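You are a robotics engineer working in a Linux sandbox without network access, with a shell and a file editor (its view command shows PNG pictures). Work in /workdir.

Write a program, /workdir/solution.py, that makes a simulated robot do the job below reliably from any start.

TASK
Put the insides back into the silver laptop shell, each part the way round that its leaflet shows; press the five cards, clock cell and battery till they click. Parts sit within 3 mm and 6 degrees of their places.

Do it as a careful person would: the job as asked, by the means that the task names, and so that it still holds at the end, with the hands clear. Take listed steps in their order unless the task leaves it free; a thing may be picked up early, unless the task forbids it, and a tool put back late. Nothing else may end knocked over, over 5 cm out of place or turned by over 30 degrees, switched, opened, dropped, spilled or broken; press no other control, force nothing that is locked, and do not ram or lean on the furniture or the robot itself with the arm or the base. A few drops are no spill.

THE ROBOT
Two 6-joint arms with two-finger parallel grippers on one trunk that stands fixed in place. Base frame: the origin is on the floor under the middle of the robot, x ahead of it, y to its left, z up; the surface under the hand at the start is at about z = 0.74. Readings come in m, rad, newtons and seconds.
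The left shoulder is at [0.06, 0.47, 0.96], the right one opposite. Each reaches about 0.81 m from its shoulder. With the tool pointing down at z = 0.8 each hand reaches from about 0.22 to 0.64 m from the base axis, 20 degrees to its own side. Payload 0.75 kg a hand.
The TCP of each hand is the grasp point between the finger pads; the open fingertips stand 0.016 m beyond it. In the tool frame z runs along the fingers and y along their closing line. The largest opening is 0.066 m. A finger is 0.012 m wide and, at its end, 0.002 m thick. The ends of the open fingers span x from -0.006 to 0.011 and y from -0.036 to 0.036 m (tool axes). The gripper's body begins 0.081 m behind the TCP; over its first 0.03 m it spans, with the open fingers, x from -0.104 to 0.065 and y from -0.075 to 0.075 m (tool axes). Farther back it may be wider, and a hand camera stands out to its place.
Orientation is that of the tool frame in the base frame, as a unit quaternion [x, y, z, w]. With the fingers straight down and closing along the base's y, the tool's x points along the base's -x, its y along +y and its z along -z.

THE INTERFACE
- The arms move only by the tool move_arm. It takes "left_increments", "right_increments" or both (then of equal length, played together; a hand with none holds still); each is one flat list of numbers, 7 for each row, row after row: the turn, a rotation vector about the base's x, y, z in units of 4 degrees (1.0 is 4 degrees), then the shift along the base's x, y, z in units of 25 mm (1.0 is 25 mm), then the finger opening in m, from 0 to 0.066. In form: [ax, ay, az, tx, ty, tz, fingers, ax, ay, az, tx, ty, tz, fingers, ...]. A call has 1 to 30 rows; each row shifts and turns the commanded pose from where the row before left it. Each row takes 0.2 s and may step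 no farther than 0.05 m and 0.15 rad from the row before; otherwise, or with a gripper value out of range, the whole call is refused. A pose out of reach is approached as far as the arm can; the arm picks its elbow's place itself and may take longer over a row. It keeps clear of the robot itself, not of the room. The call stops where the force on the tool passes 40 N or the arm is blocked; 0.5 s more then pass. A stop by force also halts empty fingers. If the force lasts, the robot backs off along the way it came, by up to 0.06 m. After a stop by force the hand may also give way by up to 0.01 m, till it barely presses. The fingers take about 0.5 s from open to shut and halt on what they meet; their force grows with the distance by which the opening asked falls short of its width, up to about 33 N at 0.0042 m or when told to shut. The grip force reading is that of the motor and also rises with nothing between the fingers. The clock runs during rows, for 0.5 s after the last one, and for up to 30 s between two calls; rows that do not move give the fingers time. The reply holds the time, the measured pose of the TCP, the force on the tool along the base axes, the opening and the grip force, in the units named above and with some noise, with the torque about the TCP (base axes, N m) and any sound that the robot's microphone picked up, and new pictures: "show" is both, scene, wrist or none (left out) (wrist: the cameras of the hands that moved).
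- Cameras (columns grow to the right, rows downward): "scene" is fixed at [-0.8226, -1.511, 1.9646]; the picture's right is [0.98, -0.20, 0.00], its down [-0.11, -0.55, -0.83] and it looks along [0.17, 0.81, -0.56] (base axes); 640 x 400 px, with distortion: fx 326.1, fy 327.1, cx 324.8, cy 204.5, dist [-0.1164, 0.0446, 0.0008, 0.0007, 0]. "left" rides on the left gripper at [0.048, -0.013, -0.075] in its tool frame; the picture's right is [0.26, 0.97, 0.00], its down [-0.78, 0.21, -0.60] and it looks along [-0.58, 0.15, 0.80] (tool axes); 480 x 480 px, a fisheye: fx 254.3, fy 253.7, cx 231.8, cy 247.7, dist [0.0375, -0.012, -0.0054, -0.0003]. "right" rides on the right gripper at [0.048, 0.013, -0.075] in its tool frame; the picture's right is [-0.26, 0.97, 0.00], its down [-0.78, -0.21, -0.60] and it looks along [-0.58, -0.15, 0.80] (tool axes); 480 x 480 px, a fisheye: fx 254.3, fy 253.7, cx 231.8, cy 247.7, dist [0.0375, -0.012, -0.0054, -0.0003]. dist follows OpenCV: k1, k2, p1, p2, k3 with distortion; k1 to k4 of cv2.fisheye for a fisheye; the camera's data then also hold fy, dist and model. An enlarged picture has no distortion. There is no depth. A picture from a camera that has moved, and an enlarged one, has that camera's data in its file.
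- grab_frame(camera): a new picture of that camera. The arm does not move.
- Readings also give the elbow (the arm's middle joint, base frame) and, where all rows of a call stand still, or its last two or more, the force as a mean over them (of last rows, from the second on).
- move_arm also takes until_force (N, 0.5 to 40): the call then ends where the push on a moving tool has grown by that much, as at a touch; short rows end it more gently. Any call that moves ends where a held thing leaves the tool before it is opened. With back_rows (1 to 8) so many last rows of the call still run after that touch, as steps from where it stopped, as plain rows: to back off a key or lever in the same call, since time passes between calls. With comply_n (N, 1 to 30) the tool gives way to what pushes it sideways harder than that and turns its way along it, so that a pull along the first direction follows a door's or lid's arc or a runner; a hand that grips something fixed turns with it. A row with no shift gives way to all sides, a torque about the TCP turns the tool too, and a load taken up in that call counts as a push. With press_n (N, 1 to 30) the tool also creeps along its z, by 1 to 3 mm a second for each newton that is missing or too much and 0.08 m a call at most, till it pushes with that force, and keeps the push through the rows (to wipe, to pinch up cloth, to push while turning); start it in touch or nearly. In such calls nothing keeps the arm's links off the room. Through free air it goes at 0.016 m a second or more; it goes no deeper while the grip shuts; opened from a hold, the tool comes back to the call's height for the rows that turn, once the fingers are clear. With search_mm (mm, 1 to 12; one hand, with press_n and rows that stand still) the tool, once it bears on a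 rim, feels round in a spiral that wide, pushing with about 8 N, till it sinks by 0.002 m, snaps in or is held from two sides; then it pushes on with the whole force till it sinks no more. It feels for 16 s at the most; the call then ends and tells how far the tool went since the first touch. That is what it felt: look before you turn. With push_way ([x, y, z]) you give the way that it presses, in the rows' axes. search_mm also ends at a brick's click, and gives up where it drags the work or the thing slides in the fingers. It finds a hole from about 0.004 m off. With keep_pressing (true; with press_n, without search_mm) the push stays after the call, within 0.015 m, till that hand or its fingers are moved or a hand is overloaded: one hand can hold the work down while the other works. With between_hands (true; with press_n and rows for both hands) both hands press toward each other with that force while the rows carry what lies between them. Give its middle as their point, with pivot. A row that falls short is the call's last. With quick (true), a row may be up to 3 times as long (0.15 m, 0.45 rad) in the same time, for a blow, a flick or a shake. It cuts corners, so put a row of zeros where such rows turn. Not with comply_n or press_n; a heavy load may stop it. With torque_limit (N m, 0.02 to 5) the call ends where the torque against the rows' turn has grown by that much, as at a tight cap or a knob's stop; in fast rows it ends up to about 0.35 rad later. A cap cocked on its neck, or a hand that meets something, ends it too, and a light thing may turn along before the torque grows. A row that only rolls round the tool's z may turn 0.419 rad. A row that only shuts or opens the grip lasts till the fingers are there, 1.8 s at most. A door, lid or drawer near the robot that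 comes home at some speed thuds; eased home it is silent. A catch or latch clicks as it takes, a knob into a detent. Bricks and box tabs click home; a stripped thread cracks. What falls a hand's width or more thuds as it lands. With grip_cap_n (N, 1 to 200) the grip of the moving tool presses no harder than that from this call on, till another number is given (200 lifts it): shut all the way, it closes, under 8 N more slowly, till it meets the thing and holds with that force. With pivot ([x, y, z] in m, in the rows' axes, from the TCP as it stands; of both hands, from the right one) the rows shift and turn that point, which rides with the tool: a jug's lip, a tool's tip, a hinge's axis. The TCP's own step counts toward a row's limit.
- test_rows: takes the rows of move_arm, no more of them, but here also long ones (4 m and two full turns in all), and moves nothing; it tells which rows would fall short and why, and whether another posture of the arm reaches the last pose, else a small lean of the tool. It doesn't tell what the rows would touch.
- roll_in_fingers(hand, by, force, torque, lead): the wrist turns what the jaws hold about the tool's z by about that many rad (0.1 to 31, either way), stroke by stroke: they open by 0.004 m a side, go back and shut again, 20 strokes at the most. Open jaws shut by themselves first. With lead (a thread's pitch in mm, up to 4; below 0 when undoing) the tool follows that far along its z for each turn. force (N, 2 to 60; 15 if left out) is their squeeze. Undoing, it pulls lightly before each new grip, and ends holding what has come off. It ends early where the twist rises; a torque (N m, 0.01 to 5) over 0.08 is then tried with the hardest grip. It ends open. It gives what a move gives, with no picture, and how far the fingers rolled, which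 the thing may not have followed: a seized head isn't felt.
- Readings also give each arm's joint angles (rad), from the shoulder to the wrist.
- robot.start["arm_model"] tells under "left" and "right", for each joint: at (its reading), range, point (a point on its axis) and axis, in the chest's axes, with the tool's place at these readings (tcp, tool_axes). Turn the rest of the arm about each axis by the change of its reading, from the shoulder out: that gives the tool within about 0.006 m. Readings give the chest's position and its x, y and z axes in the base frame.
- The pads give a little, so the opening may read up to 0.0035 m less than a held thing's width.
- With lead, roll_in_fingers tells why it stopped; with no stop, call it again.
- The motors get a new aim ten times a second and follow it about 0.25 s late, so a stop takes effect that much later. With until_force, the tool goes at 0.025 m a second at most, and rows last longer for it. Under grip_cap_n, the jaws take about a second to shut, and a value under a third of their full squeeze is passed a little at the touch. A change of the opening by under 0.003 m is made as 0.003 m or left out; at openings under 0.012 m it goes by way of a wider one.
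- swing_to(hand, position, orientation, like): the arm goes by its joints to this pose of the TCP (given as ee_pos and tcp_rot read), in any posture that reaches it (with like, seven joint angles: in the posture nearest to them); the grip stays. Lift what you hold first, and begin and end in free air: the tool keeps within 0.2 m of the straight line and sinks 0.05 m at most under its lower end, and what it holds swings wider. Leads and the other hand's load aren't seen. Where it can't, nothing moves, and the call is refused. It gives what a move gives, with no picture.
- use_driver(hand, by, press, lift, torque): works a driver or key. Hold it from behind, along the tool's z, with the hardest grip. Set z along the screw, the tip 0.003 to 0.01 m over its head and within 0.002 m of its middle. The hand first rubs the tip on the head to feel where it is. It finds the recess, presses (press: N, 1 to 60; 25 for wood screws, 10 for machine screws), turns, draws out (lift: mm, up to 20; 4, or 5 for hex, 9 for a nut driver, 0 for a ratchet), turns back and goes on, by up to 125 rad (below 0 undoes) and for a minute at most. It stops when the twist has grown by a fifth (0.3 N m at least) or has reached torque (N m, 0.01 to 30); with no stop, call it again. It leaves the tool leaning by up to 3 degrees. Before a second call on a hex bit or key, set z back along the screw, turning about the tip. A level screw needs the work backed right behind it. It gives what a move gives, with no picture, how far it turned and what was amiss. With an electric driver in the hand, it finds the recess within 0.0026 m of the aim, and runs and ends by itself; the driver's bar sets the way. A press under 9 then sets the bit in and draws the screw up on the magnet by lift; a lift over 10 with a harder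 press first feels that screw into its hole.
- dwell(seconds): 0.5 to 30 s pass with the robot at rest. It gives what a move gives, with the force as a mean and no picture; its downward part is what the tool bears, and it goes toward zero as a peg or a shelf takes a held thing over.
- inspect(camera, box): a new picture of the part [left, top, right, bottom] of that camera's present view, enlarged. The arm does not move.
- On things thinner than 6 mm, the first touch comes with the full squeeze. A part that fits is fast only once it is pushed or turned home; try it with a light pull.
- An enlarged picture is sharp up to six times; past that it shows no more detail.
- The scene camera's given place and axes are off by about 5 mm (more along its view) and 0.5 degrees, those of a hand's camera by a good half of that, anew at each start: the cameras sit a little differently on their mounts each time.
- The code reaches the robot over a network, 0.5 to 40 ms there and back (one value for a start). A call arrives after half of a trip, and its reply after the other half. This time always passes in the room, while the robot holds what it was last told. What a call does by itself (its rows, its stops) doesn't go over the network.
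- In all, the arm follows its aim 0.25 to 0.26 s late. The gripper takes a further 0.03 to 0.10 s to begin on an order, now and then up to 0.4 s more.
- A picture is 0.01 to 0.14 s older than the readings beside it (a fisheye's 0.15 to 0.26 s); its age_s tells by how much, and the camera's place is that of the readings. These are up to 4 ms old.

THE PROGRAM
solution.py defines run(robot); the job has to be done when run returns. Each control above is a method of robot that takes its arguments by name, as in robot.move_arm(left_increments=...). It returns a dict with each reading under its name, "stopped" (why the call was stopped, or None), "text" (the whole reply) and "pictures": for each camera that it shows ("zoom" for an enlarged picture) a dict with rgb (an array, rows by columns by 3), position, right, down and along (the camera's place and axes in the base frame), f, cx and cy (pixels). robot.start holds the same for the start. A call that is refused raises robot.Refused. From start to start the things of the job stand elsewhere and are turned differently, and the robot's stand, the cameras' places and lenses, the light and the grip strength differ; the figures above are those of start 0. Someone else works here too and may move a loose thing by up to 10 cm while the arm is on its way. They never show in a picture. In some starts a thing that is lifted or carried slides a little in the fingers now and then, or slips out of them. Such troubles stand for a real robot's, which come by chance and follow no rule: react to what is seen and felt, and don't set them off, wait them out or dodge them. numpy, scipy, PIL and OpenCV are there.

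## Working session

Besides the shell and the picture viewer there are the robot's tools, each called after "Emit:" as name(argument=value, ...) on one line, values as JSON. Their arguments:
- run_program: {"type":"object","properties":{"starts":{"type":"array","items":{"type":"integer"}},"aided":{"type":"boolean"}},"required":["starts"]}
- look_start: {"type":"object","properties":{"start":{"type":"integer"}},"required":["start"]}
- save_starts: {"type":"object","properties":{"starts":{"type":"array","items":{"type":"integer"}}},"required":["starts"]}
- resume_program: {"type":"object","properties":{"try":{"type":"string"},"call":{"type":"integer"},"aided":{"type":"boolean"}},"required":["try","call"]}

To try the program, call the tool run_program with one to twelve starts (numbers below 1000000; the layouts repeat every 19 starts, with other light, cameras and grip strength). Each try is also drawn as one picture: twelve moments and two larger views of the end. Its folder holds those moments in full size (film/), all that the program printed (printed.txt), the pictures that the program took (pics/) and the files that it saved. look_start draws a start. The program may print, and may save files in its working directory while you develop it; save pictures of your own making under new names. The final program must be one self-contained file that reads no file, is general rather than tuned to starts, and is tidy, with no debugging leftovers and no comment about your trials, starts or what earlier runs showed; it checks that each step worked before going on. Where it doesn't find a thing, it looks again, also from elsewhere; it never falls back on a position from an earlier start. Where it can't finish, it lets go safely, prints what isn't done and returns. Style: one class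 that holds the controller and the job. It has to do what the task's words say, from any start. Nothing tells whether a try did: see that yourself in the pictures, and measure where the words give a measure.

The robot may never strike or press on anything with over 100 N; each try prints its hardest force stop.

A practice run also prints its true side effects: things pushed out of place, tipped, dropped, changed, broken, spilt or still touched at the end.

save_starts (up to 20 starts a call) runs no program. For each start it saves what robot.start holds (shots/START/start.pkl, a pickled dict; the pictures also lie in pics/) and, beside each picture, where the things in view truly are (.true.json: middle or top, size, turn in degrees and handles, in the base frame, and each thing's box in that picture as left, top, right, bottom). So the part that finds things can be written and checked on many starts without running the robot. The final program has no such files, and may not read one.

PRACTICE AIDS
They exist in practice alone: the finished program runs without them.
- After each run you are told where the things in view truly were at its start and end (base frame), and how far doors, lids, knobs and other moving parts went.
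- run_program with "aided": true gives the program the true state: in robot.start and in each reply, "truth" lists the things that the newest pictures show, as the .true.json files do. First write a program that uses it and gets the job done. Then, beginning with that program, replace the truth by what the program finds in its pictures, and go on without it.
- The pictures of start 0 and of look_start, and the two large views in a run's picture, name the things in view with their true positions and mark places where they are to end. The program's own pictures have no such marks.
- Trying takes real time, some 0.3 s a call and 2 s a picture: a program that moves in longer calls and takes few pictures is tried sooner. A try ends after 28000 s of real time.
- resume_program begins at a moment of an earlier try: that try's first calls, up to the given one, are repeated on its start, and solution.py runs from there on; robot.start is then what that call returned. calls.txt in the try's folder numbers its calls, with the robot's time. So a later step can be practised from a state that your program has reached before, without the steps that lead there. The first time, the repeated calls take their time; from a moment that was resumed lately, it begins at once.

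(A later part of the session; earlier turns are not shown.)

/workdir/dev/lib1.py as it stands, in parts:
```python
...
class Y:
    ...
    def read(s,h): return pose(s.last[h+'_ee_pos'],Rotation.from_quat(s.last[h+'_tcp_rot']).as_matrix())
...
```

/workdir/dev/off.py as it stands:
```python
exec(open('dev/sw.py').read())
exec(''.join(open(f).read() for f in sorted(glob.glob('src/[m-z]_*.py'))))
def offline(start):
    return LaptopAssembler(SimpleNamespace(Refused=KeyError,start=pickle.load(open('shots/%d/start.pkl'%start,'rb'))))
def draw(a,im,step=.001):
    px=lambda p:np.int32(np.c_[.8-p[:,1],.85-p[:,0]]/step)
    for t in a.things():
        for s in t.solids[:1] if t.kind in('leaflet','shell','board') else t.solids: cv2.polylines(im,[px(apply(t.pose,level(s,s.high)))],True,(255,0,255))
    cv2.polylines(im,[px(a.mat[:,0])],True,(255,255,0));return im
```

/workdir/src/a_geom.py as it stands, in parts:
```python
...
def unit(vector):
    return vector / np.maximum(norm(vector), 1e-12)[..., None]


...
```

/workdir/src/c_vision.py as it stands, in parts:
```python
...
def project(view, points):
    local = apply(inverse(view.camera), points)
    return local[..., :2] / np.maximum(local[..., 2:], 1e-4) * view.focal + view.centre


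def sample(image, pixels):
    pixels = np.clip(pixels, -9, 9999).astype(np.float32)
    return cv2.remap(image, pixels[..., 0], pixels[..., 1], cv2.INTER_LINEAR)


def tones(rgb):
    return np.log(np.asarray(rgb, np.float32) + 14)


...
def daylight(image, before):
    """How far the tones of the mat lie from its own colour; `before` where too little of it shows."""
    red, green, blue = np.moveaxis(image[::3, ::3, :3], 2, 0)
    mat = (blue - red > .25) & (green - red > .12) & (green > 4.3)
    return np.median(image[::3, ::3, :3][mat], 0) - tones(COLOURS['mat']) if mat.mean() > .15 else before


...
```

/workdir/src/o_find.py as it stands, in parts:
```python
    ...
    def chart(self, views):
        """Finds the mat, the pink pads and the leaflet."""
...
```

```bash
cd /workdir; sed -n '/^1099 /,/^1125 /p' runs/056_start8/log.txt | cut -c1-220; ls runs/056_start8 | grep -v pkl; cat dev/sf.py
```

```text
1099      fit hinge q0.64 n454 [0.0 -0.3 -1.0 | -0.2 -0.1 -0.1] z-2.1
1099      fit hinge q0.42 n321 [-3.5 -0.3 -0.9 | -0.1 0.3 -0.2] z-2.0
1099      fit hinge q0.63 n452 [3.5 -0.3 -1.0 | -0.1 -0.1 -0.1] z-2.1
1099      fit hinge q0.64 n453 [-0.0 -3.8 -1.0 | -0.1 -0.1 -0.1] z-2.0
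1099      fit hinge q0.65 n467 [0.1 3.1 -1.1 | -0.2 -0.2 -0.1] z-2.2
1099      fit hinge q0.22 n194 [1.5 -2.2 -1.5 | -0.2 -0.0 -0.1] z-2.5
1099      fit hinge q0.22 n193 [-1.9 -2.2 -1.5 | -0.3 -0.1 -0.1] z-2.5
1099      fit hinge q0.27 n209 [1.5 -1.8 -0.6 | 0.1 0.3 0.1] z-1.7
1099      fit hinge q0.14 n123 [-0.7 0.2 1.4 | -0.0 -0.1 0.1] z0.3
1099      fit hinge q0.27 n212 [-1.9 1.7 -0.5 | 0.0 0.3 0.1] z-1.6
1099      fit hinge q0.27 n276 [0.1 0.2 -0.8 | 0.0 -0.0 -0.1] z-1.8
1099      fit hinge q0.26 n272 [-3.4 0.2 -0.8 | -0.0 -0.1 -0.1] z-1.8
1099      fit hinge q0.21 n156 [-2.2 0.3 -1.1 | 0.3 -0.7 -0.4] z-2.1
1099      fit hinge q0.26 n276 [0.1 -3.3 -0.8 | 0.0 -0.0 -0.0] z-1.8
1099      fit hinge q0.26 n277 [0.1 3.7 -0.8 | -0.0 -0.1 -0.1] z-1.8
1099      fit hinge q0.27 n212 [-1.5 2.3 -1.7 | 0.2 0.4 -0.0] z-2.7
1099      fit hinge q0.13 n137 [-1.1 2.1 -1.0 | 0.3 0.2 0.4] z-2.1
1099      fit hinge q0.27 n213 [1.9 2.3 -1.6 | 0.2 0.5 -0.0] z-2.6
1099      fit hinge q0.28 n219 [-1.5 -1.3 -1.4 | -0.0 -0.1 -0.2] z-2.5
1099      fit hinge q0.12 n131 [-1.4 2.2 -1.9 | 0.0 0.2 -0.2] z-3.0
1099   at [767.7 390.3 -2.1 | -0.0 -0.3 38.9] ([0.771, 0.383, 0.766], 38.0, 0)
1099    route hinge c16.6 left w15 tip[12.4 -0.7 28.3] lean-42 RELAY [499.5 -68.0 -0.2 | -0.0 0.0 2.6] ROUGH
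1099  > pick hinge
1101      fit hinge q0.73 n458 [-0.5 0.2 0.5 | -0.2 -0.0 0.3] z-1.6
1101      fit hinge q0.25 n172 [-2.2 0.4 0.7 | -0.1 0.2 0.2] z-1.4
1101      fit hinge q0.72 n458 [2.3 0.2 0.5 | -0.2 -0.0 0.3] z-1.6
1101      fit hinge q0.54 n346 [-0.3 -2.7 0.1 | 0.1 -0.5 0.4] z-1.9
1101      fit hinge q0.71 n450 [-0.5 3.0 0.4 | -0.2 -0.1 0.3] z-1.6
1105    lower h -0.2 miss [ 0.3 -0.1  0.2 -3.2] bear 2.9/5.6
1106    pinch gap 5.0 F 17.7
1107  > put_down left
1113    lower h 3.4 miss [-0.9  1.4 -3.4 -2.8] bear 5.9/5.4
1116 STATE hinge t=2009 cpu=142
1119      fit hinge q0.08 n35 [-5.3 -0.9 1.5 | 0.9 1.1 -1.1] z4.7
1119      fit hinge q0.15 n62 [1.7 1.9 1.6 | 0.4 -0.1 -1.7] z4.9
1119      fit hinge q0.14 n53 [-0.0 1.6 0.3 | 0.4 -1.0 2.5] z3.5
1119      fit hinge q0.16 n65 [1.5 2.4 1.5 | -0.0 -0.6 3.5] z4.7
1119      fit hinge q0.14 n56 [0.1 2.2 1.2 | 1.0 -0.5 -1.3] z4.5
1119      fit hinge q0.06 n22 [4.5 2.1 -0.3 | -0.1 -0.6 1.1] z2.9
1119      fit hinge q0.13 n53 [1.1 -2.9 0.6 | -0.4 -0.7 1.1] z3.9
1119      fit hinge q0.12 n41 [2.1 0.2 -0.8 | 0.6 -0.2 3.4] z2.5
1119      fit hinge q0.10 n45 [1.9 2.9 -0.3 | -0.5 -0.6 -0.2] z2.9
1119      fit hinge q0.18 n63 [-0.9 -1.2 0.3 | 0.4 -0.1 1.5] z3.5
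1119      fit hinge q0.13 n46 [-1.7 -0.6 -0.5 | -0.0 0.3 4.1] z2.7
1119      fit hinge q0.08 n34 [0.9 -2.8 -0.3 | 0.0 -0.3 -0.3] z2.9
1119      fit hinge q0.12 n44 [1.3 -2.0 -0.7 | 0.0 0.3 3.6] z2.5
1119      fit hinge q0.16 n54 [-0.7 -0.1 3.3 | 0.3 0.1 4.0] z6.6
1119      fit hinge q0.15 n54 [-1.1 -2.6 0.1 | -0.2 0.0 4.5] z3.4
1119      fit hinge q0.14 n51 [0.4 -2.1 1.2 | 0.4 0.5 -0.8] z4.4
1119      fit hinge q0.21 n65 [0.6 1.5 -2.2 | 0.3 0.6 4.4] z1.1
1119      fit hinge q0.13 n49 [-1.1 -0.9 -0.6 | -0.3 -0.2 3.0] z2.6
1119      fit hinge q0.16 n58 [2.3 -0.1 -1.2 | 0.4 -0.0 0.8] z2.1
1119      fit hinge q0.14 n63 [-0.1 -2.5 2.4 | -0.2 -0.1 -0.3] z5.7
1121  > spot hinge
1121  > sweep
1157  > spot hinge
1159      fit hinge q0.15 n73 [4.4 0.7 -1.2 | 0.3 -0.1 -0.4] z2.1
1159      fit hinge q0.15 n68 [1.0 0.7 -1.1 | 0.3 -0.1 -0.1] z2.2
1159      fit hinge q0.13 n62 [-2.2 0.4 -0.1 | -0.1 0.3 0.6] z3.1
1159      fit hinge q0.16 n62 [0.1 1.8 1.0 | -0.3 -0.4 3.7] z4.2
1159      fit hinge q0.18 n69 [0.8 -2.7 -1.2 | -0.6 -0.3 5.0] z2.1
1159      fit hinge q0.11 n46 [-3.4 -3.7 -1.1 | 0.3 0.2 -1.0] z2.2
1159      fit hinge q0.11 n44 [-0.7 -0.9 0.1 | 0.3 0.2 3.0] z3.4
1159      fit hinge q0.10 n42 [0.6 -1.4 0.2 | -0.3 -0.4 4.2] z3.5
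1159      fit hinge q0.07 n35 [-0.0 3.0 0.8 | -0.6 -0.5 0.4] z4.0
1159      fit hinge q0.16 n59 [0.2 0.8 0.8 | -0.8 0.5 -0.5] z4.1
1159      fit hinge q0.14 n66 [-1.7 -1.6 0.4 | -0.3 -0.1 -1.4] z3.7
1159      fit hinge q0.08 n34 [2.0 -1.3 -0.5 | 0.0 -0.0 0.3] z2.8
1159      fit hinge q0.15 n64 [1.9 -1.2 -0.8 | -0.1 0.0 -1.5] z2.4
1159      fit hinge q0.14 n65 [-0.4 0.1 0.2 | -0.1 -0.1 5.7] z3.4
1159      fit hinge q0.16 n72 [-1.8 2.0 -0.0 | 0.1 0.1 -1.6] z3.2
1159      fit hinge q0.13 n53 [0.7 2.5 0.3 | -0.3 0.2 2.3] z3.6
1159      fit hinge q0.17 n60 [1.4 1.4 -1.4 | -0.5 0.4 2.4] z1.9
1159      fit hinge q0.10 n42 [-1.3 -0.9 -0.3 | -0.5 -0.1 1.9] z2.9
1159      fit hinge q0.13 n61 [-0.1 -1.1 0.6 | 0.2 0.3 1.0] z3.9
1159      fit hinge q0.13 n49 [0.4 0.5 0.7 | 0.3 -0.4 -1.4] z3.9
1159   SETBACK in locate it was not found
1159 LETGO RuntimeError: it was not found
1159  > follow_shell
1161      fit ? q0.78 n761 [0.8 -0.6 0.2 | 0.0 0.1 0.0] z0.0
1161  > review
1163      fit ? q0.82 n525 [0.6 0.9 -1.7 | -0.0 0.1 0.2] z-1.8
1163      fit jack q1.00 n128 [-0.1 0.1 2.0 | 0.4 -0.2 -0.3] z-738.0
1163      fit jack q1.00 n128 [-0.4 -0.3 2.0 | 0.5 -0.3 -0.4] z-738.0
1166      fit ? q0.79 n486 [-0.4 -1.1 -1.1 | -0.1 0.0 -0.0] z-1.2
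1166      fit jack q0.91 n291 [-0.1 0.1 -0.0 | 0.5 -0.1 -0.1] z-740.0
1166      fit jack q0.90 n294 [-0.0 0.1 -2.0 | 0.2 -0.0 0.2] z-740.0
1166    inspect jack True [-0.1 0.2 0.0 | 0.5 -0.2 -0.1][-0.1 0.2 -0.0 | -0.0 -0.0 -0.1]
1170      fit ? q0.88 n376 [-0.1 1.3 -0.5 | 0.0 -0.0 -0.4] z7.1
1170      fit pipe q0.73 n435 [0.9 0.2 -2.3 | -0.3 0.3 -0.5] z-742.3
1170      fit pipe q0.73 n436 [0.2 -0.4 -2.4 | -0.2 0.1 -0.3] z-742.4
1170      fit pipe q0.73 n434 [-3.3 -0.4 -2.3 | -0.3 0.2 -0.3] z-742.3
1170      fit pipe q0.73 n433 [3.7 -0.3 -2.4 | -0.2 -0.1 -0.3] z-742.4
1170      fit pipe q0.74 n435 [0.2 -3.7 -2.4 | 0.1 -0.1 -0.3] z-742.4
1170      fit pipe q0.73 n433 [0.2 3.0 -2.3 | -0.6 0.2 -0.3] z-742.3
1172      fit ? q0.91 n302 [0.0 0.2 -0.3 | 0.0 -0.0 -0.0] z7.4
1172      fit pipe q0.72 n976 [0.7 0.1 -1.6 | -1.1 -1.3 -0.2] z-741.6
1172      fit pipe q0.71 n950 [-0.2 -0.2 0.6 | -0.8 -1.4 0.2] z-741.8
1172      fit pipe q0.71 n955 [-3.7 -0.2 0.6 | -0.8 -1.4 0.2] z-741.8
1172      fit pipe q0.70 n950 [3.3 -0.1 0.6 | -0.8 -1.4 0.2] z-741.8
1172      fit pipe q0.70 n951 [-0.2 -3.6 0.5 | -0.7 -1.4 0.2] z-741.8
1172      fit pipe q0.70 n953 [-0.2 3.3 0.6 | -1.0 -1.4 0.2] z-741.8
1172    inspect pipe True [0.7 0.1 -1.8 | -1.2 -1.3 -0.3][0.7 0.1 0.0 | -0.0 0.0 -0.2]
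1175      fit ? q0.83 n375 [1.0 0.9 -0.7 | -0.0 -0.1 0.1] z-0.8
1175      fit port q0.97 n312 [-0.0 0.3 0.2 | 0.4 1.1 0.1] z-739.8
1175      fit port q0.97 n292 [-0.4 0.6 0.4 | -0.1 1.4 -0.0] z-739.6
1178      fit ? q0.89 n502 [-0.1 -0.8 -0.8 | -0.1 -0.2 0.1] z-1.0
1178      fit port q0.92 n731 [0.1 0.2 0.3 | 0.1 0.4 -0.0] z-739.7
1178      fit port q0.92 n731 [0.1 -0.1 0.0 | -0.2 -0.6 -0.1] z-739.7
1178    inspect port True [0.1 0.2 0.3 | 0.2 0.5 0.0][0.1 0.2 0.0 | 0.0 0.0 -0.0]
1180      fit ? q0.83 n584 [-0.3 0.2 0.0 | -0.0 0.0 0.0] z-0.1
1180      fit reader q1.00 n439 [0.3 0.3 -1.1 | 0.3 0.7 -0.2] z-741.1
1180      fit reader q1.00 n439 [0.7 0.1 -1.1 | 0.3 0.7 0.1] z-741.1
1182      fit ? q0.81 n545 [0.3 0.3 0.2 | 0.1 0.0 -0.0] z0.1
1182      fit reader q0.97 n1082 [0.3 0.3 -0.5 | 1.2 0.2 -0.3] z-740.5
1182      fit reader q0.97 n1066 [-0.0 0.0 0.7 | 0.9 -0.5 -0.0] z-740.4
1182    inspect reader True [0.3 0.3 -0.4 | 1.2 0.1 -0.2][0.3 0.3 0.0 | -0.0 0.0 -0.3]
1186      fit ? q0.84 n391 [-0.6 0.0 -0.8 | -0.1 0.0 0.1] z-1.0
1186      fit caddy q1.00 n107 [0.3 0.0 -0.1 | -0.7 -0.3 0.1] z-740.1
1186      fit caddy q1.00 n107 [0.3 -0.5 -0.2 | -0.7 -0.3 0.1] z-740.2
1186    inspect caddy True [0.3 0.1 -0.2 | -0.7 -0.3 0.1][0.3 0.0 -0.0 | 0.0 0.0 0.1]
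1189      fit ? q0.85 n781 [1.1 -0.4 -0.2 | -0.1 -0.0 -0.1] z-0.3
1189      fit drive q0.98 n396 [-0.6 -0.2 -0.5 | 0.1 -0.3 0.2] z-740.5
1189      fit drive q0.98 n396 [-0.4 -0.3 -0.5 | 0.1 -0.3 -0.0] z-740.5
1189    inspect drive True [-0.6 -0.2 -0.5 | 0.1 -0.3 0.2][-0.6 -0.2 -0.0 | 0.0 0.0 0.2]
1192      fit ? q0.66 n374 [-1.3 -0.0 -0.6 | 0.0 -0.0 -0.1] z-0.7
1192      fit speaker q0.98 n135 [-0.1 -0.4 0.6 | 0.2 -0.1 -0.3] z-739.4
1192      fit speaker q0.99 n135 [0.1 -0.1 0.6 | -0.0 -0.1 -0.0] z-739.4
1194      fit ? q0.64 n434 [-0.4 0.1 -1.0 | -0.2 0.0 0.2] z-1.1
1194      fit speaker q0.92 n344 [0.0 -0.3 -0.2 | 0.6 -0.8 -0.1] z-740.2
1194      fit speaker q0.92 n347 [0.2 0.2 -0.8 | 0.6 -0.8 0.2] z-740.2
1194    inspect speaker True [-0.1 0.3 -0.2 | 1.3 0.8 179.9][-0.1 0.3 0.0 | -0.0 -0.0 179.9]
1197      fit ? q0.65 n312 [1.6 -0.3 -0.5 | -0.0 0.0 0.0] z-0.6
1197      fit speaker q0.95 n132 [0.1 0.3 0.6 | -0.2 -0.1 -0.0] z-739.4
1197      fit speaker q0.95 n132 [-0.1 -0.4 1.0 | 0.3 -0.4 0.4] z-739.0
1200      fit ? q0.71 n443 [-0.2 -1.0 -1.1 | 0.0 0.1 -0.2] z-1.3
1200      fit speaker q0.79 n295 [0.1 1.5 1.7 | 5.3 0.1 -0.2] z-738.3
1200      fit speaker q0.79 n296 [-0.1 1.2 1.1 | 5.2 0.2 -0.2] z-738.4
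1200    inspect speaker True [0.1 1.5 1.6 | 5.1 0.1 -0.2][0.1 1.5 0.0 | -0.0 0.0 -0.2]
1204      fit ? q0.64 n340 [-1.5 0.9 -0.8 | -0.0 0.1 -0.0] z-1.0
1204      fit hinge q0.82 n247 [-0.1 -0.6 -0.7 | 0.1 0.4 -0.3] z-740.7
1204      fit hinge q0.83 n249 [0.1 0.0 -0.7 | 0.1 0.4 0.1] z-740.7
1206      fit ? q0.56 n259 [0.6 -0.0 -0.5 | -0.1 -0.0 0.1] z-0.7
1206      fit hinge q0.80 n624 [-0.2 -0.7 -0.8 | 0.3 0.4 -0.4] z-740.8
1206      fit hinge q0.79 n618 [-0.1 -0.1 -0.1 | 0.2 0.0 -0.0] z-740.8
1206    inspect hinge True [-0.2 -0.7 -0.8 | 0.4 0.4 -0.4][-0.2 -0.7 0.0 | 0.0 0.0 -0.4]
1206  > sweep
1243  > spot hinge
1243 STATE hinge t=2256 cpu=161
1243  > sweep
1279  > spot hinge
1279   SETBACK in locate it was not found
1279 LETGO RuntimeError: it was not found
1279  > follow_shell
1281      fit ? q0.80 n725 [0.8 -0.1 -0.1 | -0.0 0.1 0.0] z-0.2
1281  > review
1283      fit ? q0.82 n519 [0.0 0.2 0.0 | -0.1 -0.0 -0.0] z-0.1
1283      fit jack q1.00 n130 [0.2 0.4 0.8 | 0.2 0.0 -0.0] z-739.2
1283      fit jack q1.00 n130 [0.3 0.3 0.8 | 0.2 0.1 0.1] z-739.2
1286      fit ? q0.82 n508 [0.1 -0.3 -0.0 | 0.1 0.0 -0.0] z-0.1
1286      fit jack q0.90 n304 [0.2 0.5 0.1 | 0.2 0.1 0.1] z-739.9
1286      fit jack q0.90 n304 [-0.0 0.0 -0.7 | 0.1 0.1 0.1] z-739.9
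1286    inspect jack True [0.2 0.5 0.1 | 0.2 0.1 0.1][0.2 0.5 0.0 | 0.0 0.0 0.1]
1290      fit ? q0.90 n387 [-0.5 0.1 -0.4 | 0.0 -0.0 -0.1] z7.2
1290      fit pipe q0.72 n421 [0.8 0.1 -2.4 | -0.3 -0.1 -0.4] z-742.4
1290      fit pipe q0.73 n427 [0.1 0.0 -2.3 | -0.4 -0.2 -0.2] z-742.3
1290      fit pipe q0.73 n426 [-3.4 -0.0 -2.3 | -0.5 -0.1 -0.2] z-742.3
1290      fit pipe q0.72 n424 [3.6 0.0 -2.4 | -0.3 -0.3 -0.2] z-742.4
1290      fit pipe q0.72 n424 [0.1 -3.3 -2.3 | 0.1 -0.3 -0.2] z-742.3
1290      fit pipe q0.73 n425 [0.1 3.4 -2.3 | -0.7 -0.1 -0.2] z-742.3
1292      fit ? q0.91 n299 [-0.1 -0.0 -0.4 | 0.0 -0.0 -0.0] z7.3
1292      fit pipe q0.70 n959 [0.6 -0.0 -1.6 | -1.0 -1.5 -0.2] z-741.6
1292      fit pipe q0.71 n956 [-0.2 -0.1 0.6 | -0.7 -1.2 0.2] z-741.7
1292      fit pipe q0.70 n953 [-3.6 -0.1 0.6 | -0.7 -1.2 0.2] z-741.7
1292      fit pipe q0.71 n954 [3.3 -0.0 0.5 | -0.7 -1.1 0.2] z-741.7
1292      fit pipe q0.70 n954 [-0.2 -3.5 0.5 | -0.6 -1.1 0.2] z-741.8
1292      fit pipe q0.71 n957 [-0.1 3.4 0.6 | -0.8 -1.2 0.2] z-741.7
1292    inspect pipe True [0.6 -0.0 -1.7 | -1.2 -1.4 -0.2][0.6 0.0 0.0 | -0.0 -0.0 -0.2]
1295      fit ? q0.85 n377 [0.2 1.1 -0.6 | 0.0 -0.0 0.2] z-0.7
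1295      fit port q0.96 n285 [0.3 0.3 0.4 | -0.4 1.2 0.0] z-739.6
1295      fit port q0.96 n285 [0.2 0.0 0.4 | -0.4 1.2 0.0] z-739.6
1298      fit ? q0.90 n506 [0.4 -0.4 0.1 | 0.0 -0.1 0.1] z0.0
1298      fit port q0.92 n732 [0.4 0.3 0.5 | 0.4 0.6 -0.1] z-739.5
1298      fit port q0.91 n728 [0.0 0.1 0.2 | 0.8 -0.6 -0.1] z-739.5
1298    inspect port True [0.4 0.3 0.5 | 0.4 0.6 -0.1][0.4 0.3 0.0 | -0.0 0.0 -0.1]
1300      fit ? q0.83 n587 [-0.3 -0.1 0.1 | 0.0 0.0 -0.1] z0.0
1300      fit reader q1.00 n443 [0.4 0.3 -0.9 | -0.1 0.6 -0.1] z-740.9
1300      fit reader q1.00 n443 [0.1 0.0 -0.9 | -0.0 0.6 0.1] z-740.9
1302      fit ? q0.80 n546 [0.4 0.0 0.1 | 0.2 0.0 -0.0] z-0.0
1302      fit reader q0.97 n1067 [0.4 0.4 -0.3 | 1.0 0.2 -0.2] z-740.3
1302      fit reader q0.97 n1068 [-0.0 0.1 0.6 | 1.2 -0.3 -0.1] z-740.3
1302    inspect reader True [0.4 0.4 -0.3 | 1.1 0.3 -0.3][0.4 0.4 0.0 | -0.0 0.0 -0.3]
1306      fit ? q0.84 n392 [-0.5 0.1 -0.6 | -0.1 0.0 0.0] z-0.7
1306      fit caddy q1.00 n107 [0.2 0.0 -0.3 | -1.0 -0.0 -0.0] z-740.3
1306      fit caddy q1.00 n107 [-0.0 -0.0 -0.3 | -1.0 0.0 -0.1] z-740.3
1306    inspect caddy True [0.2 0.0 -0.3 | -1.0 0.0 -0.0][0.2 0.0 0.0 | 0.0 0.0 -0.0]
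1309      fit ? q0.83 n760 [1.1 -0.4 -0.1 | -0.0 -0.0 -0.0] z-0.2
1309      fit drive q0.98 n406 [-0.4 -0.4 -0.8 | -0.2 -0.1 0.3] z-740.8
1309      fit drive q0.98 n406 [0.2 -0.2 -0.8 | -0.2 -0.1 0.1] z-740.8
1309    inspect drive True [-0.4 -0.4 -0.8 | -0.2 -0.1 0.3][-0.4 -0.4 0.0 | -0.0 -0.0 0.3]
1312      fit ? q0.63 n366 [-1.2 0.4 -0.5 | 0.0 -0.0 -0.1] z-0.7
1312      fit speaker q0.99 n142 [-0.1 -0.3 0.7 | 0.7 -0.2 -0.3] z-739.3
1312      fit speaker q0.99 n142 [-0.2 -0.1 0.7 | 0.6 -0.2 -0.2] z-739.3
1314      fit ? q0.64 n433 [-0.2 0.1 -0.9 | -0.1 0.0 0.2] z-1.0
1314      fit speaker q0.94 n353 [-0.1 -0.3 -0.3 | 0.7 -0.2 -0.0] z-740.3
1314      fit speaker q0.93 n354 [0.1 0.1 -0.9 | 0.1 -0.3 0.2] z-740.3
1314    inspect speaker True [0.0 0.3 -0.3 | 0.7 1.2 180.0][0.1 0.3 0.0 | -0.0 0.0 180.0]
1317      fit ? q0.63 n295 [1.5 -0.6 -0.1 | 0.0 0.1 -0.0] z-0.3
1317      fit speaker q0.99 n129 [0.3 0.5 0.8 | -0.2 -0.3 -0.1] z-739.2
1317      fit speaker q0.99 n129 [0.2 -0.9 0.9 | 0.3 -0.3 0.2] z-739.1
1320      fit ? q0.68 n444 [-0.1 -0.6 -1.3 | 0.0 0.1 -0.2] z-1.4
1320      fit speaker q0.81 n304 [0.1 1.6 1.8 | 5.3 0.1 -0.2] z-738.2
1320      fit speaker q0.79 n303 [-0.2 1.1 1.0 | 5.6 0.6 -0.2] z-738.1
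1320    inspect speaker True [0.1 1.6 1.9 | 5.4 0.2 -0.2][0.1 1.6 0.0 | -0.0 -0.0 -0.2]
1324      fit ? q0.64 n343 [-1.5 0.6 -1.1 | -0.0 0.1 -0.0] z-1.2
1324      fit hinge q0.84 n249 [-0.1 -0.6 -0.7 | 0.2 0.4 -0.3] z-740.7
1324      fit hinge q0.84 n249 [0.1 0.1 -0.7 | 0.2 0.4 0.1] z-740.7
1326      fit ? q0.60 n279 [0.1 -0.4 -0.8 | -0.1 0.0 0.0] z-1.0
1326      fit hinge q0.81 n619 [-0.1 -0.6 -0.4 | 0.4 0.3 -0.3] z-740.4
1326      fit hinge q0.81 n627 [0.0 0.0 0.2 | 0.2 -0.1 -0.0] z-740.5
1326    inspect hinge True [-0.1 -0.6 -0.5 | 0.4 0.3 -0.3][-0.1 -0.6 0.0 | 0.0 0.0 -0.3]
1326  > sweep
1363  > spot hinge
1363 STATE hinge t=2489 cpu=179
1363  > sweep
1399  > spot hinge
1399   SETBACK in locate it was not found
1399 LETGO RuntimeError: it was not found
1399  > follow_shell
1401      fit ? q0.81 n750 [1.2 0.4 -0.0 | -0.0 0.0 0.0] z-0.2
1401  > review
1403      fit ? q0.78 n518 [0.0 0.0 -0.6 | -0.1 0.0 0.1] z-0.7
1403      fit jack q1.00 n130 [0.3 0.4 0.9 | 0.1 0.1 -0.1] z-739.1
1403      fit jack q1.00 n130 [0.1 0.0 0.9 | 0.3 0.0 -0.2] z-739.1
1406      fit ? q0.79 n489 [-0.2 -0.4 0.0 | 0.2 0.0 -0.1] z-0.1
1406      fit jack q0.91 n303 [0.3 0.5 0.1 | 0.3 0.0 0.1] z-739.9
1406      fit jack q0.91 n304 [-0.1 0.0 -0.8 | 0.0 0.3 0.1] z-739.9
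1406    inspect jack True [0.2 0.5 0.1 | 0.1 0.4 0.0][0.2 0.5 0.0 | -0.0 -0.0 0.0]
1410      fit ? q0.90 n391 [-0.6 0.4 -0.4 | 0.0 -0.0 -0.1] z7.2
1410      fit pipe q0.72 n423 [0.9 -0.0 -2.6 | -0.5 -0.1 -0.4] z-742.6
1410      fit pipe q0.73 n423 [0.3 -0.1 -2.6 | -0.5 -0.1 -0.2] z-742.6
1410      fit pipe q0.73 n421 [-3.1 -0.1 -2.6 | -0.6 -0.0 -0.2] z-742.6
1410      fit pipe q0.72 n424 [3.8 -0.0 -2.6 | -0.5 -0.3 -0.2] z-742.6
1410      fit pipe q0.73 n425 [0.3 -3.4 -2.6 | -0.2 -0.2 -0.2] z-742.6
1410      fit pipe q0.73 n423 [0.3 3.3 -2.6 | -0.9 0.1 -0.2] z-742.6
1412      fit ? q0.92 n315 [0.2 0.1 -0.5 | 0.0 -0.0 -0.0] z7.2
1412      fit pipe q0.71 n997 [0.6 -0.0 -1.6 | -1.0 -1.4 -0.2] z-741.6
1412      fit pipe q0.70 n977 [-0.3 0.0 1.0 | -0.4 -1.3 0.1] z-741.7
1412      fit pipe q0.70 n974 [-3.8 0.0 1.0 | -0.5 -1.2 0.1] z-741.7
1412      fit pipe q0.70 n974 [3.2 0.0 0.9 | -0.5 -1.2 0.1] z-741.7
1412      fit pipe q0.70 n974 [-0.3 -3.4 0.9 | -0.4 -1.2 0.2] z-741.7
1412      fit pipe q0.70 n969 [-0.3 3.5 1.0 | -0.6 -1.2 0.1] z-741.7
1412    inspect pipe True [0.7 -0.0 -1.7 | -1.1 -1.4 -0.2][0.6 -0.0 -0.0 | 0.0 0.0 -0.2]
1415      fit ? q0.89 n407 [0.3 0.8 -0.5 | 0.0 -0.0 0.2] z-0.6
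1415      fit port q0.96 n343 [0.3 0.3 0.2 | 0.5 1.6 -0.0] z-739.8
1415      fit port q0.96 n343 [-0.1 -0.0 0.1 | 0.5 1.6 0.0] z-739.9
1418      fit ? q0.87 n528 [0.1 -0.4 -0.5 | 0.2 -0.1 -0.0] z-0.6
1418      fit port q0.91 n769 [0.4 0.3 0.3 | 0.2 0.5 -0.1] z-739.7
1418      fit port q0.91 n768 [0.1 0.0 0.2 | -0.3 -1.0 -0.1] z-739.7
1418    inspect port True [0.4 0.3 0.3 | 0.3 0.6 -0.1][0.4 0.3 0.0 | -0.0 -0.0 -0.1]
1420      fit ? q0.83 n609 [-0.2 -0.2 -0.1 | 0.0 0.0 -0.0] z-0.2
1420      fit reader q1.00 n443 [0.4 0.3 -0.9 | 0.1 0.7 -0.2] z-740.9
1420      fit reader q1.00 n442 [0.0 -0.1 -0.9 | 0.1 0.7 0.1] z-740.9
1422      fit ? q0.80 n548 [0.3 0.1 -0.1 | 0.2 0.0 -0.1] z-0.2
1422      fit reader q0.97 n1055 [0.4 0.3 -0.5 | 0.8 0.5 -0.3] z-740.5
1422      fit reader q0.97 n1053 [-0.0 0.1 0.4 | 0.9 -0.3 -0.0] z-740.5
1422    inspect reader True [0.4 0.3 -0.5 | 1.0 0.3 -0.2][0.4 0.3 -0.0 | 0.0 0.0 -0.3]
1426      fit ? q0.86 n415 [-0.5 0.0 -0.5 | -0.1 0.0 0.1] z-0.6
1426      fit caddy q1.00 n109 [0.3 -0.0 -0.4 | -0.9 -0.2 0.0] z-740.4
1426      fit caddy q1.00 n112 [-0.1 0.1 -1.1 | -0.7 0.2 0.1] z-741.1
1426    inspect caddy True [0.2 0.1 -1.1 | -0.7 0.2 0.0][0.2 0.1 0.0 | -0.0 -0.0 0.0]
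1429      fit ? q0.85 n770 [1.0 0.1 -0.3 | -0.0 -0.0 -0.0] z-0.4
1429      fit drive q0.98 n401 [-0.5 -0.3 -0.9 | -0.0 -0.3 0.3] z-740.9
1429      fit drive q0.98 n400 [-0.1 0.1 -0.9 | -0.0 -0.3 -0.0] z-740.9
1429    inspect drive True [-0.5 -0.3 -0.9 | -0.0 -0.3 0.3][-0.5 -0.3 0.0 | -0.0 0.0 0.3]
1432      fit ? q0.64 n365 [-1.3 -0.3 -0.4 | -0.0 -0.0 -0.1] z-0.6
1432      fit speaker q0.98 n137 [-0.1 -0.4 0.8 | 0.4 0.0 -0.2] z-739.2
1432      fit speaker q0.98 n137 [-0.1 -0.1 0.8 | 0.2 0.0 -0.2] z-739.2
1434      fit ? q0.65 n452 [0.1 0.4 -0.9 | -0.2 0.0 0.2] z-1.0
1434      fit speaker q0.92 n356 [0.2 -0.2 -0.4 | 0.9 -1.4 0.0] z-740.4
1434      fit speaker q0.93 n363 [0.2 0.2 -1.0 | 0.6 -0.9 0.3] z-740.3
1434    inspect speaker True [-0.1 0.2 -0.3 | -1.4 -1.6 -179.9][-0.1 0.2 0.0 | -0.0 0.0 -179.9]
1437      fit ? q0.64 n298 [1.5 -1.0 -0.0 | -0.0 0.0 -0.1] z-0.2
1437      fit speaker q0.99 n131 [0.2 0.4 0.9 | -0.3 -0.2 0.0] z-739.1
1437      fit speaker q0.97 n131 [0.1 -1.0 1.0 | 0.3 -0.2 0.2] z-739.0
1440      fit ? q0.70 n456 [-0.1 -0.4 -1.1 | 0.1 0.1 -0.2] z-1.2
1440      fit speaker q0.81 n309 [0.1 1.3 1.4 | 4.9 -0.1 -0.5] z-738.6
1440      fit speaker q0.81 n308 [-0.1 1.0 0.5 | 5.3 0.0 -0.5] z-738.6
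1440    inspect speaker True [0.1 1.4 1.4 | 5.0 -0.1 -0.4][0.1 1.3 -0.0 | -0.0 0.0 -0.5]
1444      fit ? q0.63 n336 [-1.5 0.1 -1.1 | -0.0 0.1 0.0] z-1.3
1444      fit hinge q0.85 n253 [-0.1 -0.6 -0.7 | 0.2 0.4 -0.3] z-740.7
1444      fit hinge q0.85 n253 [0.0 -0.0 -0.7 | 0.2 0.4 0.0] z-740.7
1446      fit ? q0.60 n265 [0.4 -0.1 -0.4 | -0.1 -0.0 0.1] z-0.6
1446      fit hinge q0.77 n599 [-0.2 -0.7 -0.9 | 0.6 0.5 -0.3] z-740.9
1446      fit hinge q0.75 n591 [-0.1 -0.1 -0.3 | 0.4 0.1 -0.0] z-740.9
1446    inspect hinge True [-0.2 -0.7 -0.9 | 0.5 0.6 -0.3][-0.2 -0.7 0.0 | 0.0 -0.0 -0.3]
1446 LETGO NoneType: None
1448 STATE end t=2670 cpu=190
calls.txt
film
film.png
log.txt
pics
printed.txt
solution.py
exec(open('dev/sw.py').read())
def unpack(d): rgb,m=d['image'];return SimpleNamespace(**{**d,'image':np.dstack([tones(rgb),m.astype(np.float32)])})
def loadfit(r,n):
    n,_,j=str(n).partition('.');fs=sorted(glob.glob('%s/fit%04d_*.pkl'%(r,int(n))),key=lambda f:int(f.split('_')[-1][:-4]))
    N,k,V,solids,guess,P,doubt,error=pickle.load(open(fs[int(j or 0)],'rb'));return SimpleNamespace(kind=k,views=[unpack(v) for v in V],solids=solids,guess=guess,pose=P,doubt=doubt,error=error)
def lastrun(s=None): return sorted(glob.glob('runs/*_start%s'%(s or '*')))[-1]
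if __name__=='__main__':
    r=sys.argv[1] if '/' in sys.argv[1] else lastrun(sys.argv[1].strip('-'));ims=[];lb=[]
    for n in sys.argv[2:]:
        f=loadfit(r,n.strip('cr'))
        for v in f.views: ims.append(overlay(v,[(f.solids,f.pose)],crop='c' in n,raw='r' in n));lb.append(n+f.kind)
    sheet(ims,cols=min(4,len(ims)),size=400 if len(ims)>3 else 480,labels=lb)
```

```bash
cd /workdir; python3 dev/sf.py runs/056_start8 1099r 1101r 1119r 1159r; grep -E '^(110[0-9]|111[0-7])\b' runs/056_start8/calls.txt | cut -c1-200
```

```text
1100 1983.3 s move_arm
1101 1983.3 s inspect
1102 1985.2 s move_arm
1103 1986.3 s move_arm
1104 1987.5 s move_arm
1105 1988.6 s move_arm
1106 1991.0 s move_arm
1107 1992.5 s move_arm
1108 1999.1 s move_arm
1109 2000.8 s move_arm
1110 2002.0 s move_arm
1111 2003.1 s move_arm
1112 2004.2 s move_arm
1113 2005.3 s move_arm
1114 2006.4 s move_arm
1115 2007.7 s move_arm
1116 2009.1 s move_arm
1117 2014.0 s move_arm
```

View /tmp/a.png

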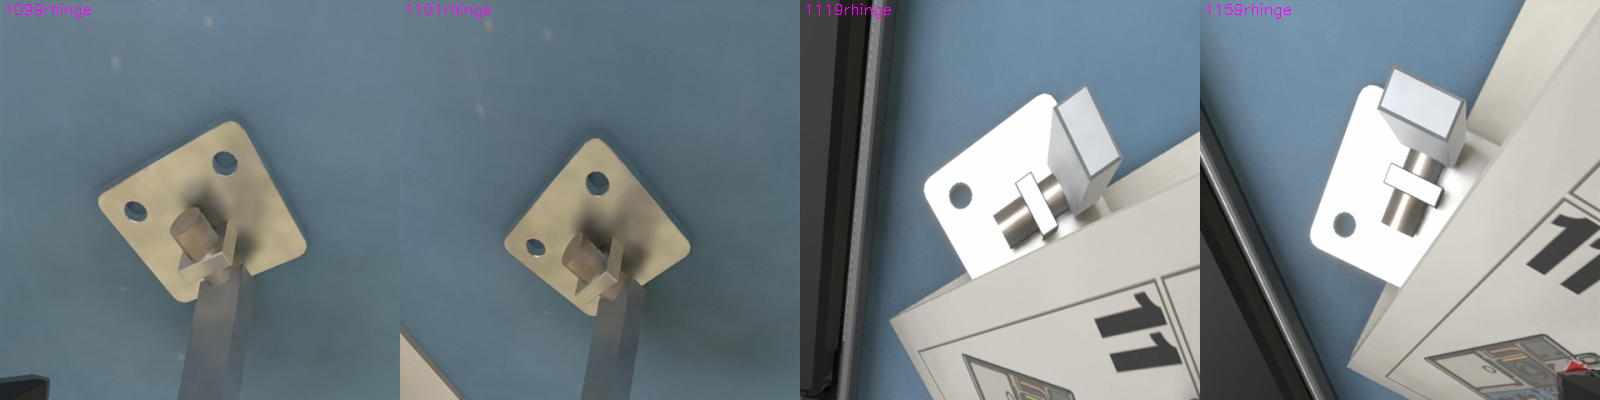

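View /workdir/runs/056_start8/film.png

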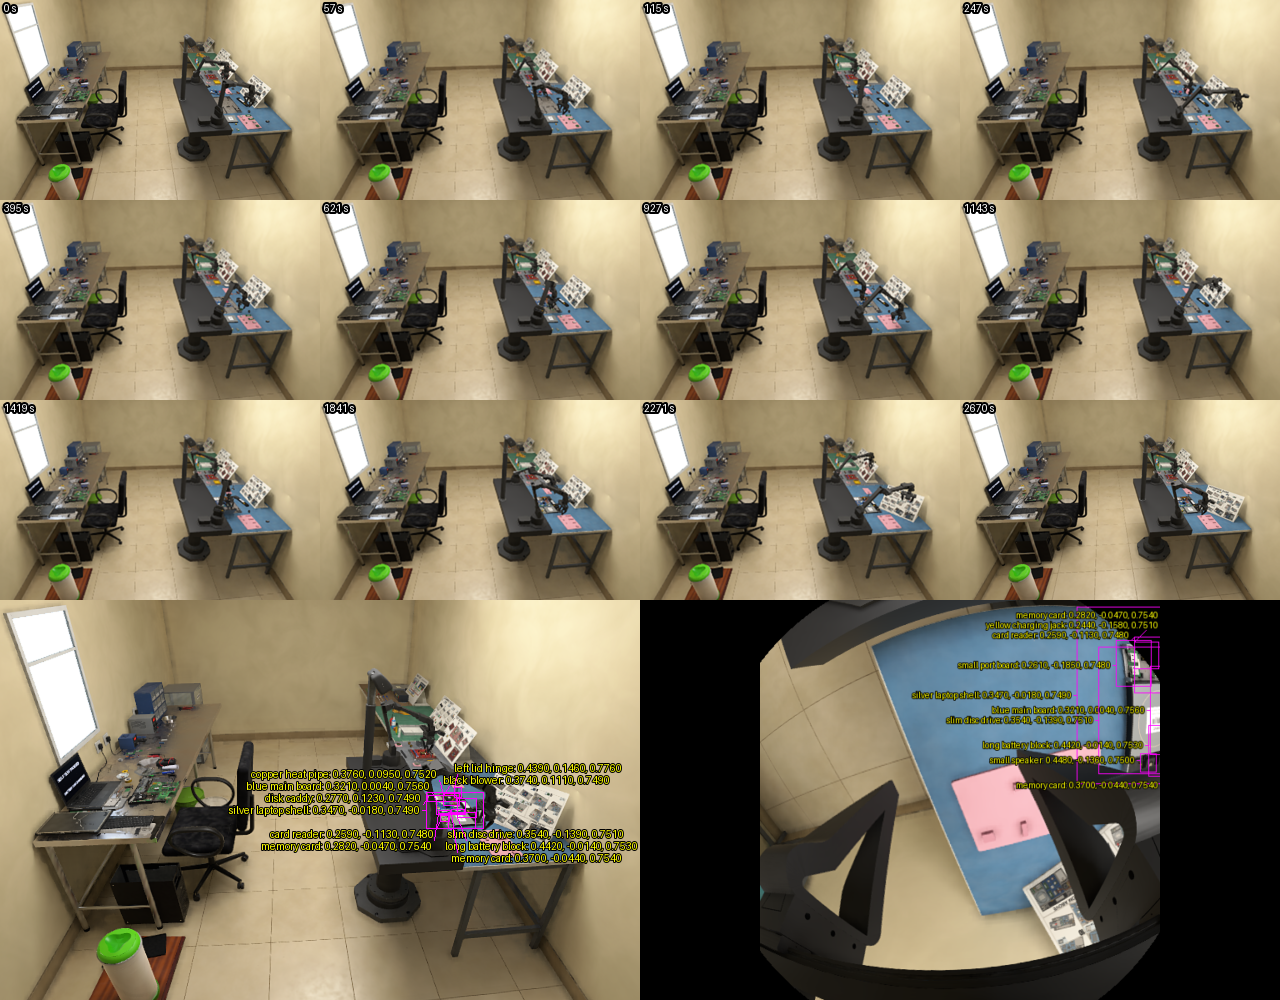

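```bash
cd /workdir; cat dev/ce.py; cat dev/sw.py | head -60; ls runs/056_start8/V*; ls shots; ls shots/8 shots/8/pics
```

```text
exec(open('dev/off.py').read())
def loadS(r):
    f=sorted(glob.glob(r+'/V*.pkl'))[0]
    V,n,shell,truth=pickle.load(open(f,'rb'));out=[]
    for d in V:
        rgb,m=d['image'];out.append(SimpleNamespace(**{**d,'image':np.dstack([tones(rgb),m.astype(np.float32)])}))
    l=0
    for v in out: l=v.light=daylight(v.image,l)
    return out,n,shell,truth
SETS=sorted({f.rsplit('/',1)[0] for f in glob.glob('runs/*/V*.pkl')})
def setup(r):
    V,n,shell,truth=loadS(r);a=offline(int(r.split('start')[1])%19);a.shell.pose=shell;a.table=shell[2,3]
    for v in V: v.plan=survey(v,v.point,.19,.001)
    a.chart(V);return a,V
exec(open('dev/vis.py').read())
def loadV(r):
    V,n,shell,truth=pickle.load(open(r+'/V.pkl','rb'));out=[]
    for d in V:
        rgb,m=d['image'];out.append(SimpleNamespace(**{**d,'image':np.dstack([tones(rgb),m.astype(np.float32)])}))
    l=0
    for v in out: l=v.light=daylight(v.image,l)
    return out,n,shell,truth
RUNS=['runs/032_start%d'%s for s in (0,1,2,4,5,6,7,8)]
NAMES={'shell':'shell','board':'main board','blower':'blower','caddy':'caddy','drive':'drive','reader':'reader','port':'port board','jack':'jack','speaker':'speaker','hinge':'hinge','pipe':'heat pipe','chip':'core chip','battery':'battery','memory':'memory','storage':'storage','modem':'modem','radio':'radio','cell':'cell'}
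def mosaic(V,step=.001):
    X,Y=np.meshgrid(np.arange(.85,.12,-step),np.arange(.8,-.72,-step),indexing='ij');P=np.dstack([X,Y,0*X+.748]);best=np.full(X.shape,-9.);out=np.zeros(X.shape+(3,),np.uint8)
    for v in V:
        im=sample(v.image,project(v,P));r=unit(P-v.camera[:3,3]);s=np.where(im[...,3]>.99,-r[...,2],-10);m=s>best;best[m]=s[m];out[m]=np.clip(np.exp(im[m][:,:3])-14,0,255)
    return out
REST={'chip':.0145,'memory':.0135,'storage':.0135,'modem':.0135,'radio':.0135,'cell':.0135}
def good_views(V,p,n=3):
    o=[]
    for v in V:
        u=project(v,p)
        if np.all(np.abs(u-240)<215) and v.image[int(u[1]),int(u[0]),3]>.5: o.append((unit(p-v.camera[:3,3])[2],v))
    return [v for _,v in sorted(o,key=lambda a:a[0])[:n]]
runs/056_start8/V0080.pkl
runs/056_start8/V0649.pkl
runs/056_start8/V1157.pkl
runs/056_start8/V1243.pkl
runs/056_start8/V1279.pkl
runs/056_start8/V1363.pkl
runs/056_start8/V1399.pkl
0
1
10
11
12
13
14
15
16
17
18
2
3
4
5
6
7
8
9
shots/8:
pics
start.pkl

shots/8/pics:
000_left.json
000_left.png
000_left.true.json
000_right.json
000_right.png
000_right.true.json
000_scene.json
000_scene.png
000_scene.true.json
```

```bash
cd /workdir; cat > dev/mo.py <<'EOF'
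# mosaic of sweeps with the charted clutter: python3 dev/mo.py runs/X/V0080.pkl ...
exec(open('dev/ce.py').read())
def loadF(f):
    V,n,shell,truth=pickle.load(open(f,'rb'));out=[]
    for d in V:
        rgb,m=d['image'];out.append(SimpleNamespace(**{**d,'image':np.dstack([tones(rgb),m.astype(np.float32)])}))
    l=0
    for v in out: l=v.light=daylight(v.image,l)
    return out,n,shell,truth
def mos(V,step=.0015,x1=1.0):
    X,Y=np.meshgrid(np.arange(x1,.12,-step),np.arange(.8,-.72,-step),indexing='ij');P=np.dstack([X,Y,0*X+.748]);best=np.full(X.shape,-9.);out=np.zeros(X.shape+(3,),np.uint8)
    for v in V:
        im=sample(v.image,project(v,P));r=unit(P-v.camera[:3,3]);s=np.where(im[...,3]>.99,-r[...,2],-10);m=s>best;best[m]=s[m];out[m]=np.clip(np.exp(im[m][:,:3])-14,0,255)
    return out
if __name__=='__main__':
    ims=[]
    for f in sys.argv[1:]:
        V,n,shell,truth=loadF(f);a=offline(0);a.shell.pose=shell;a.table=shell[2,3];a.chart(V);im=mos(V)
        px=lambda p:np.int32(np.c_[(.8-p[:,1])/.0015,(1.0-p[:,0])/.0015])
        for t in a.clutter:
            for s in t.solids[:1]+t.solids[-1:]: cv2.polylines(im,[px(s.outline)],True,(255,0,0),1)
        cv2.polylines(im,[px(a.mat[:,0])],True,(0,255,0),1);cv2.putText(im,f,(5,15),0,.5,(255,0,255));ims.append(im)
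    cols=2 if len(ims)>2 else 1
    while len(ims)%cols: ims.append(0*ims[0])
    cv2.imwrite('/tmp/a.png',np.vstack([np.hstack(ims[i:i+cols]) for i in range(0,len(ims),cols)])[...,::-1])
EOF
python3 dev/mo.py runs/056_start8/V0649.pkl runs/056_start8/V1157.pkl; cat runs/056_start8/printed.txt | tail -5
```

```text
Not done: the hinge (it was not found).
t=2670 NOT DONE: [('hinge', 'it was not found')]
```

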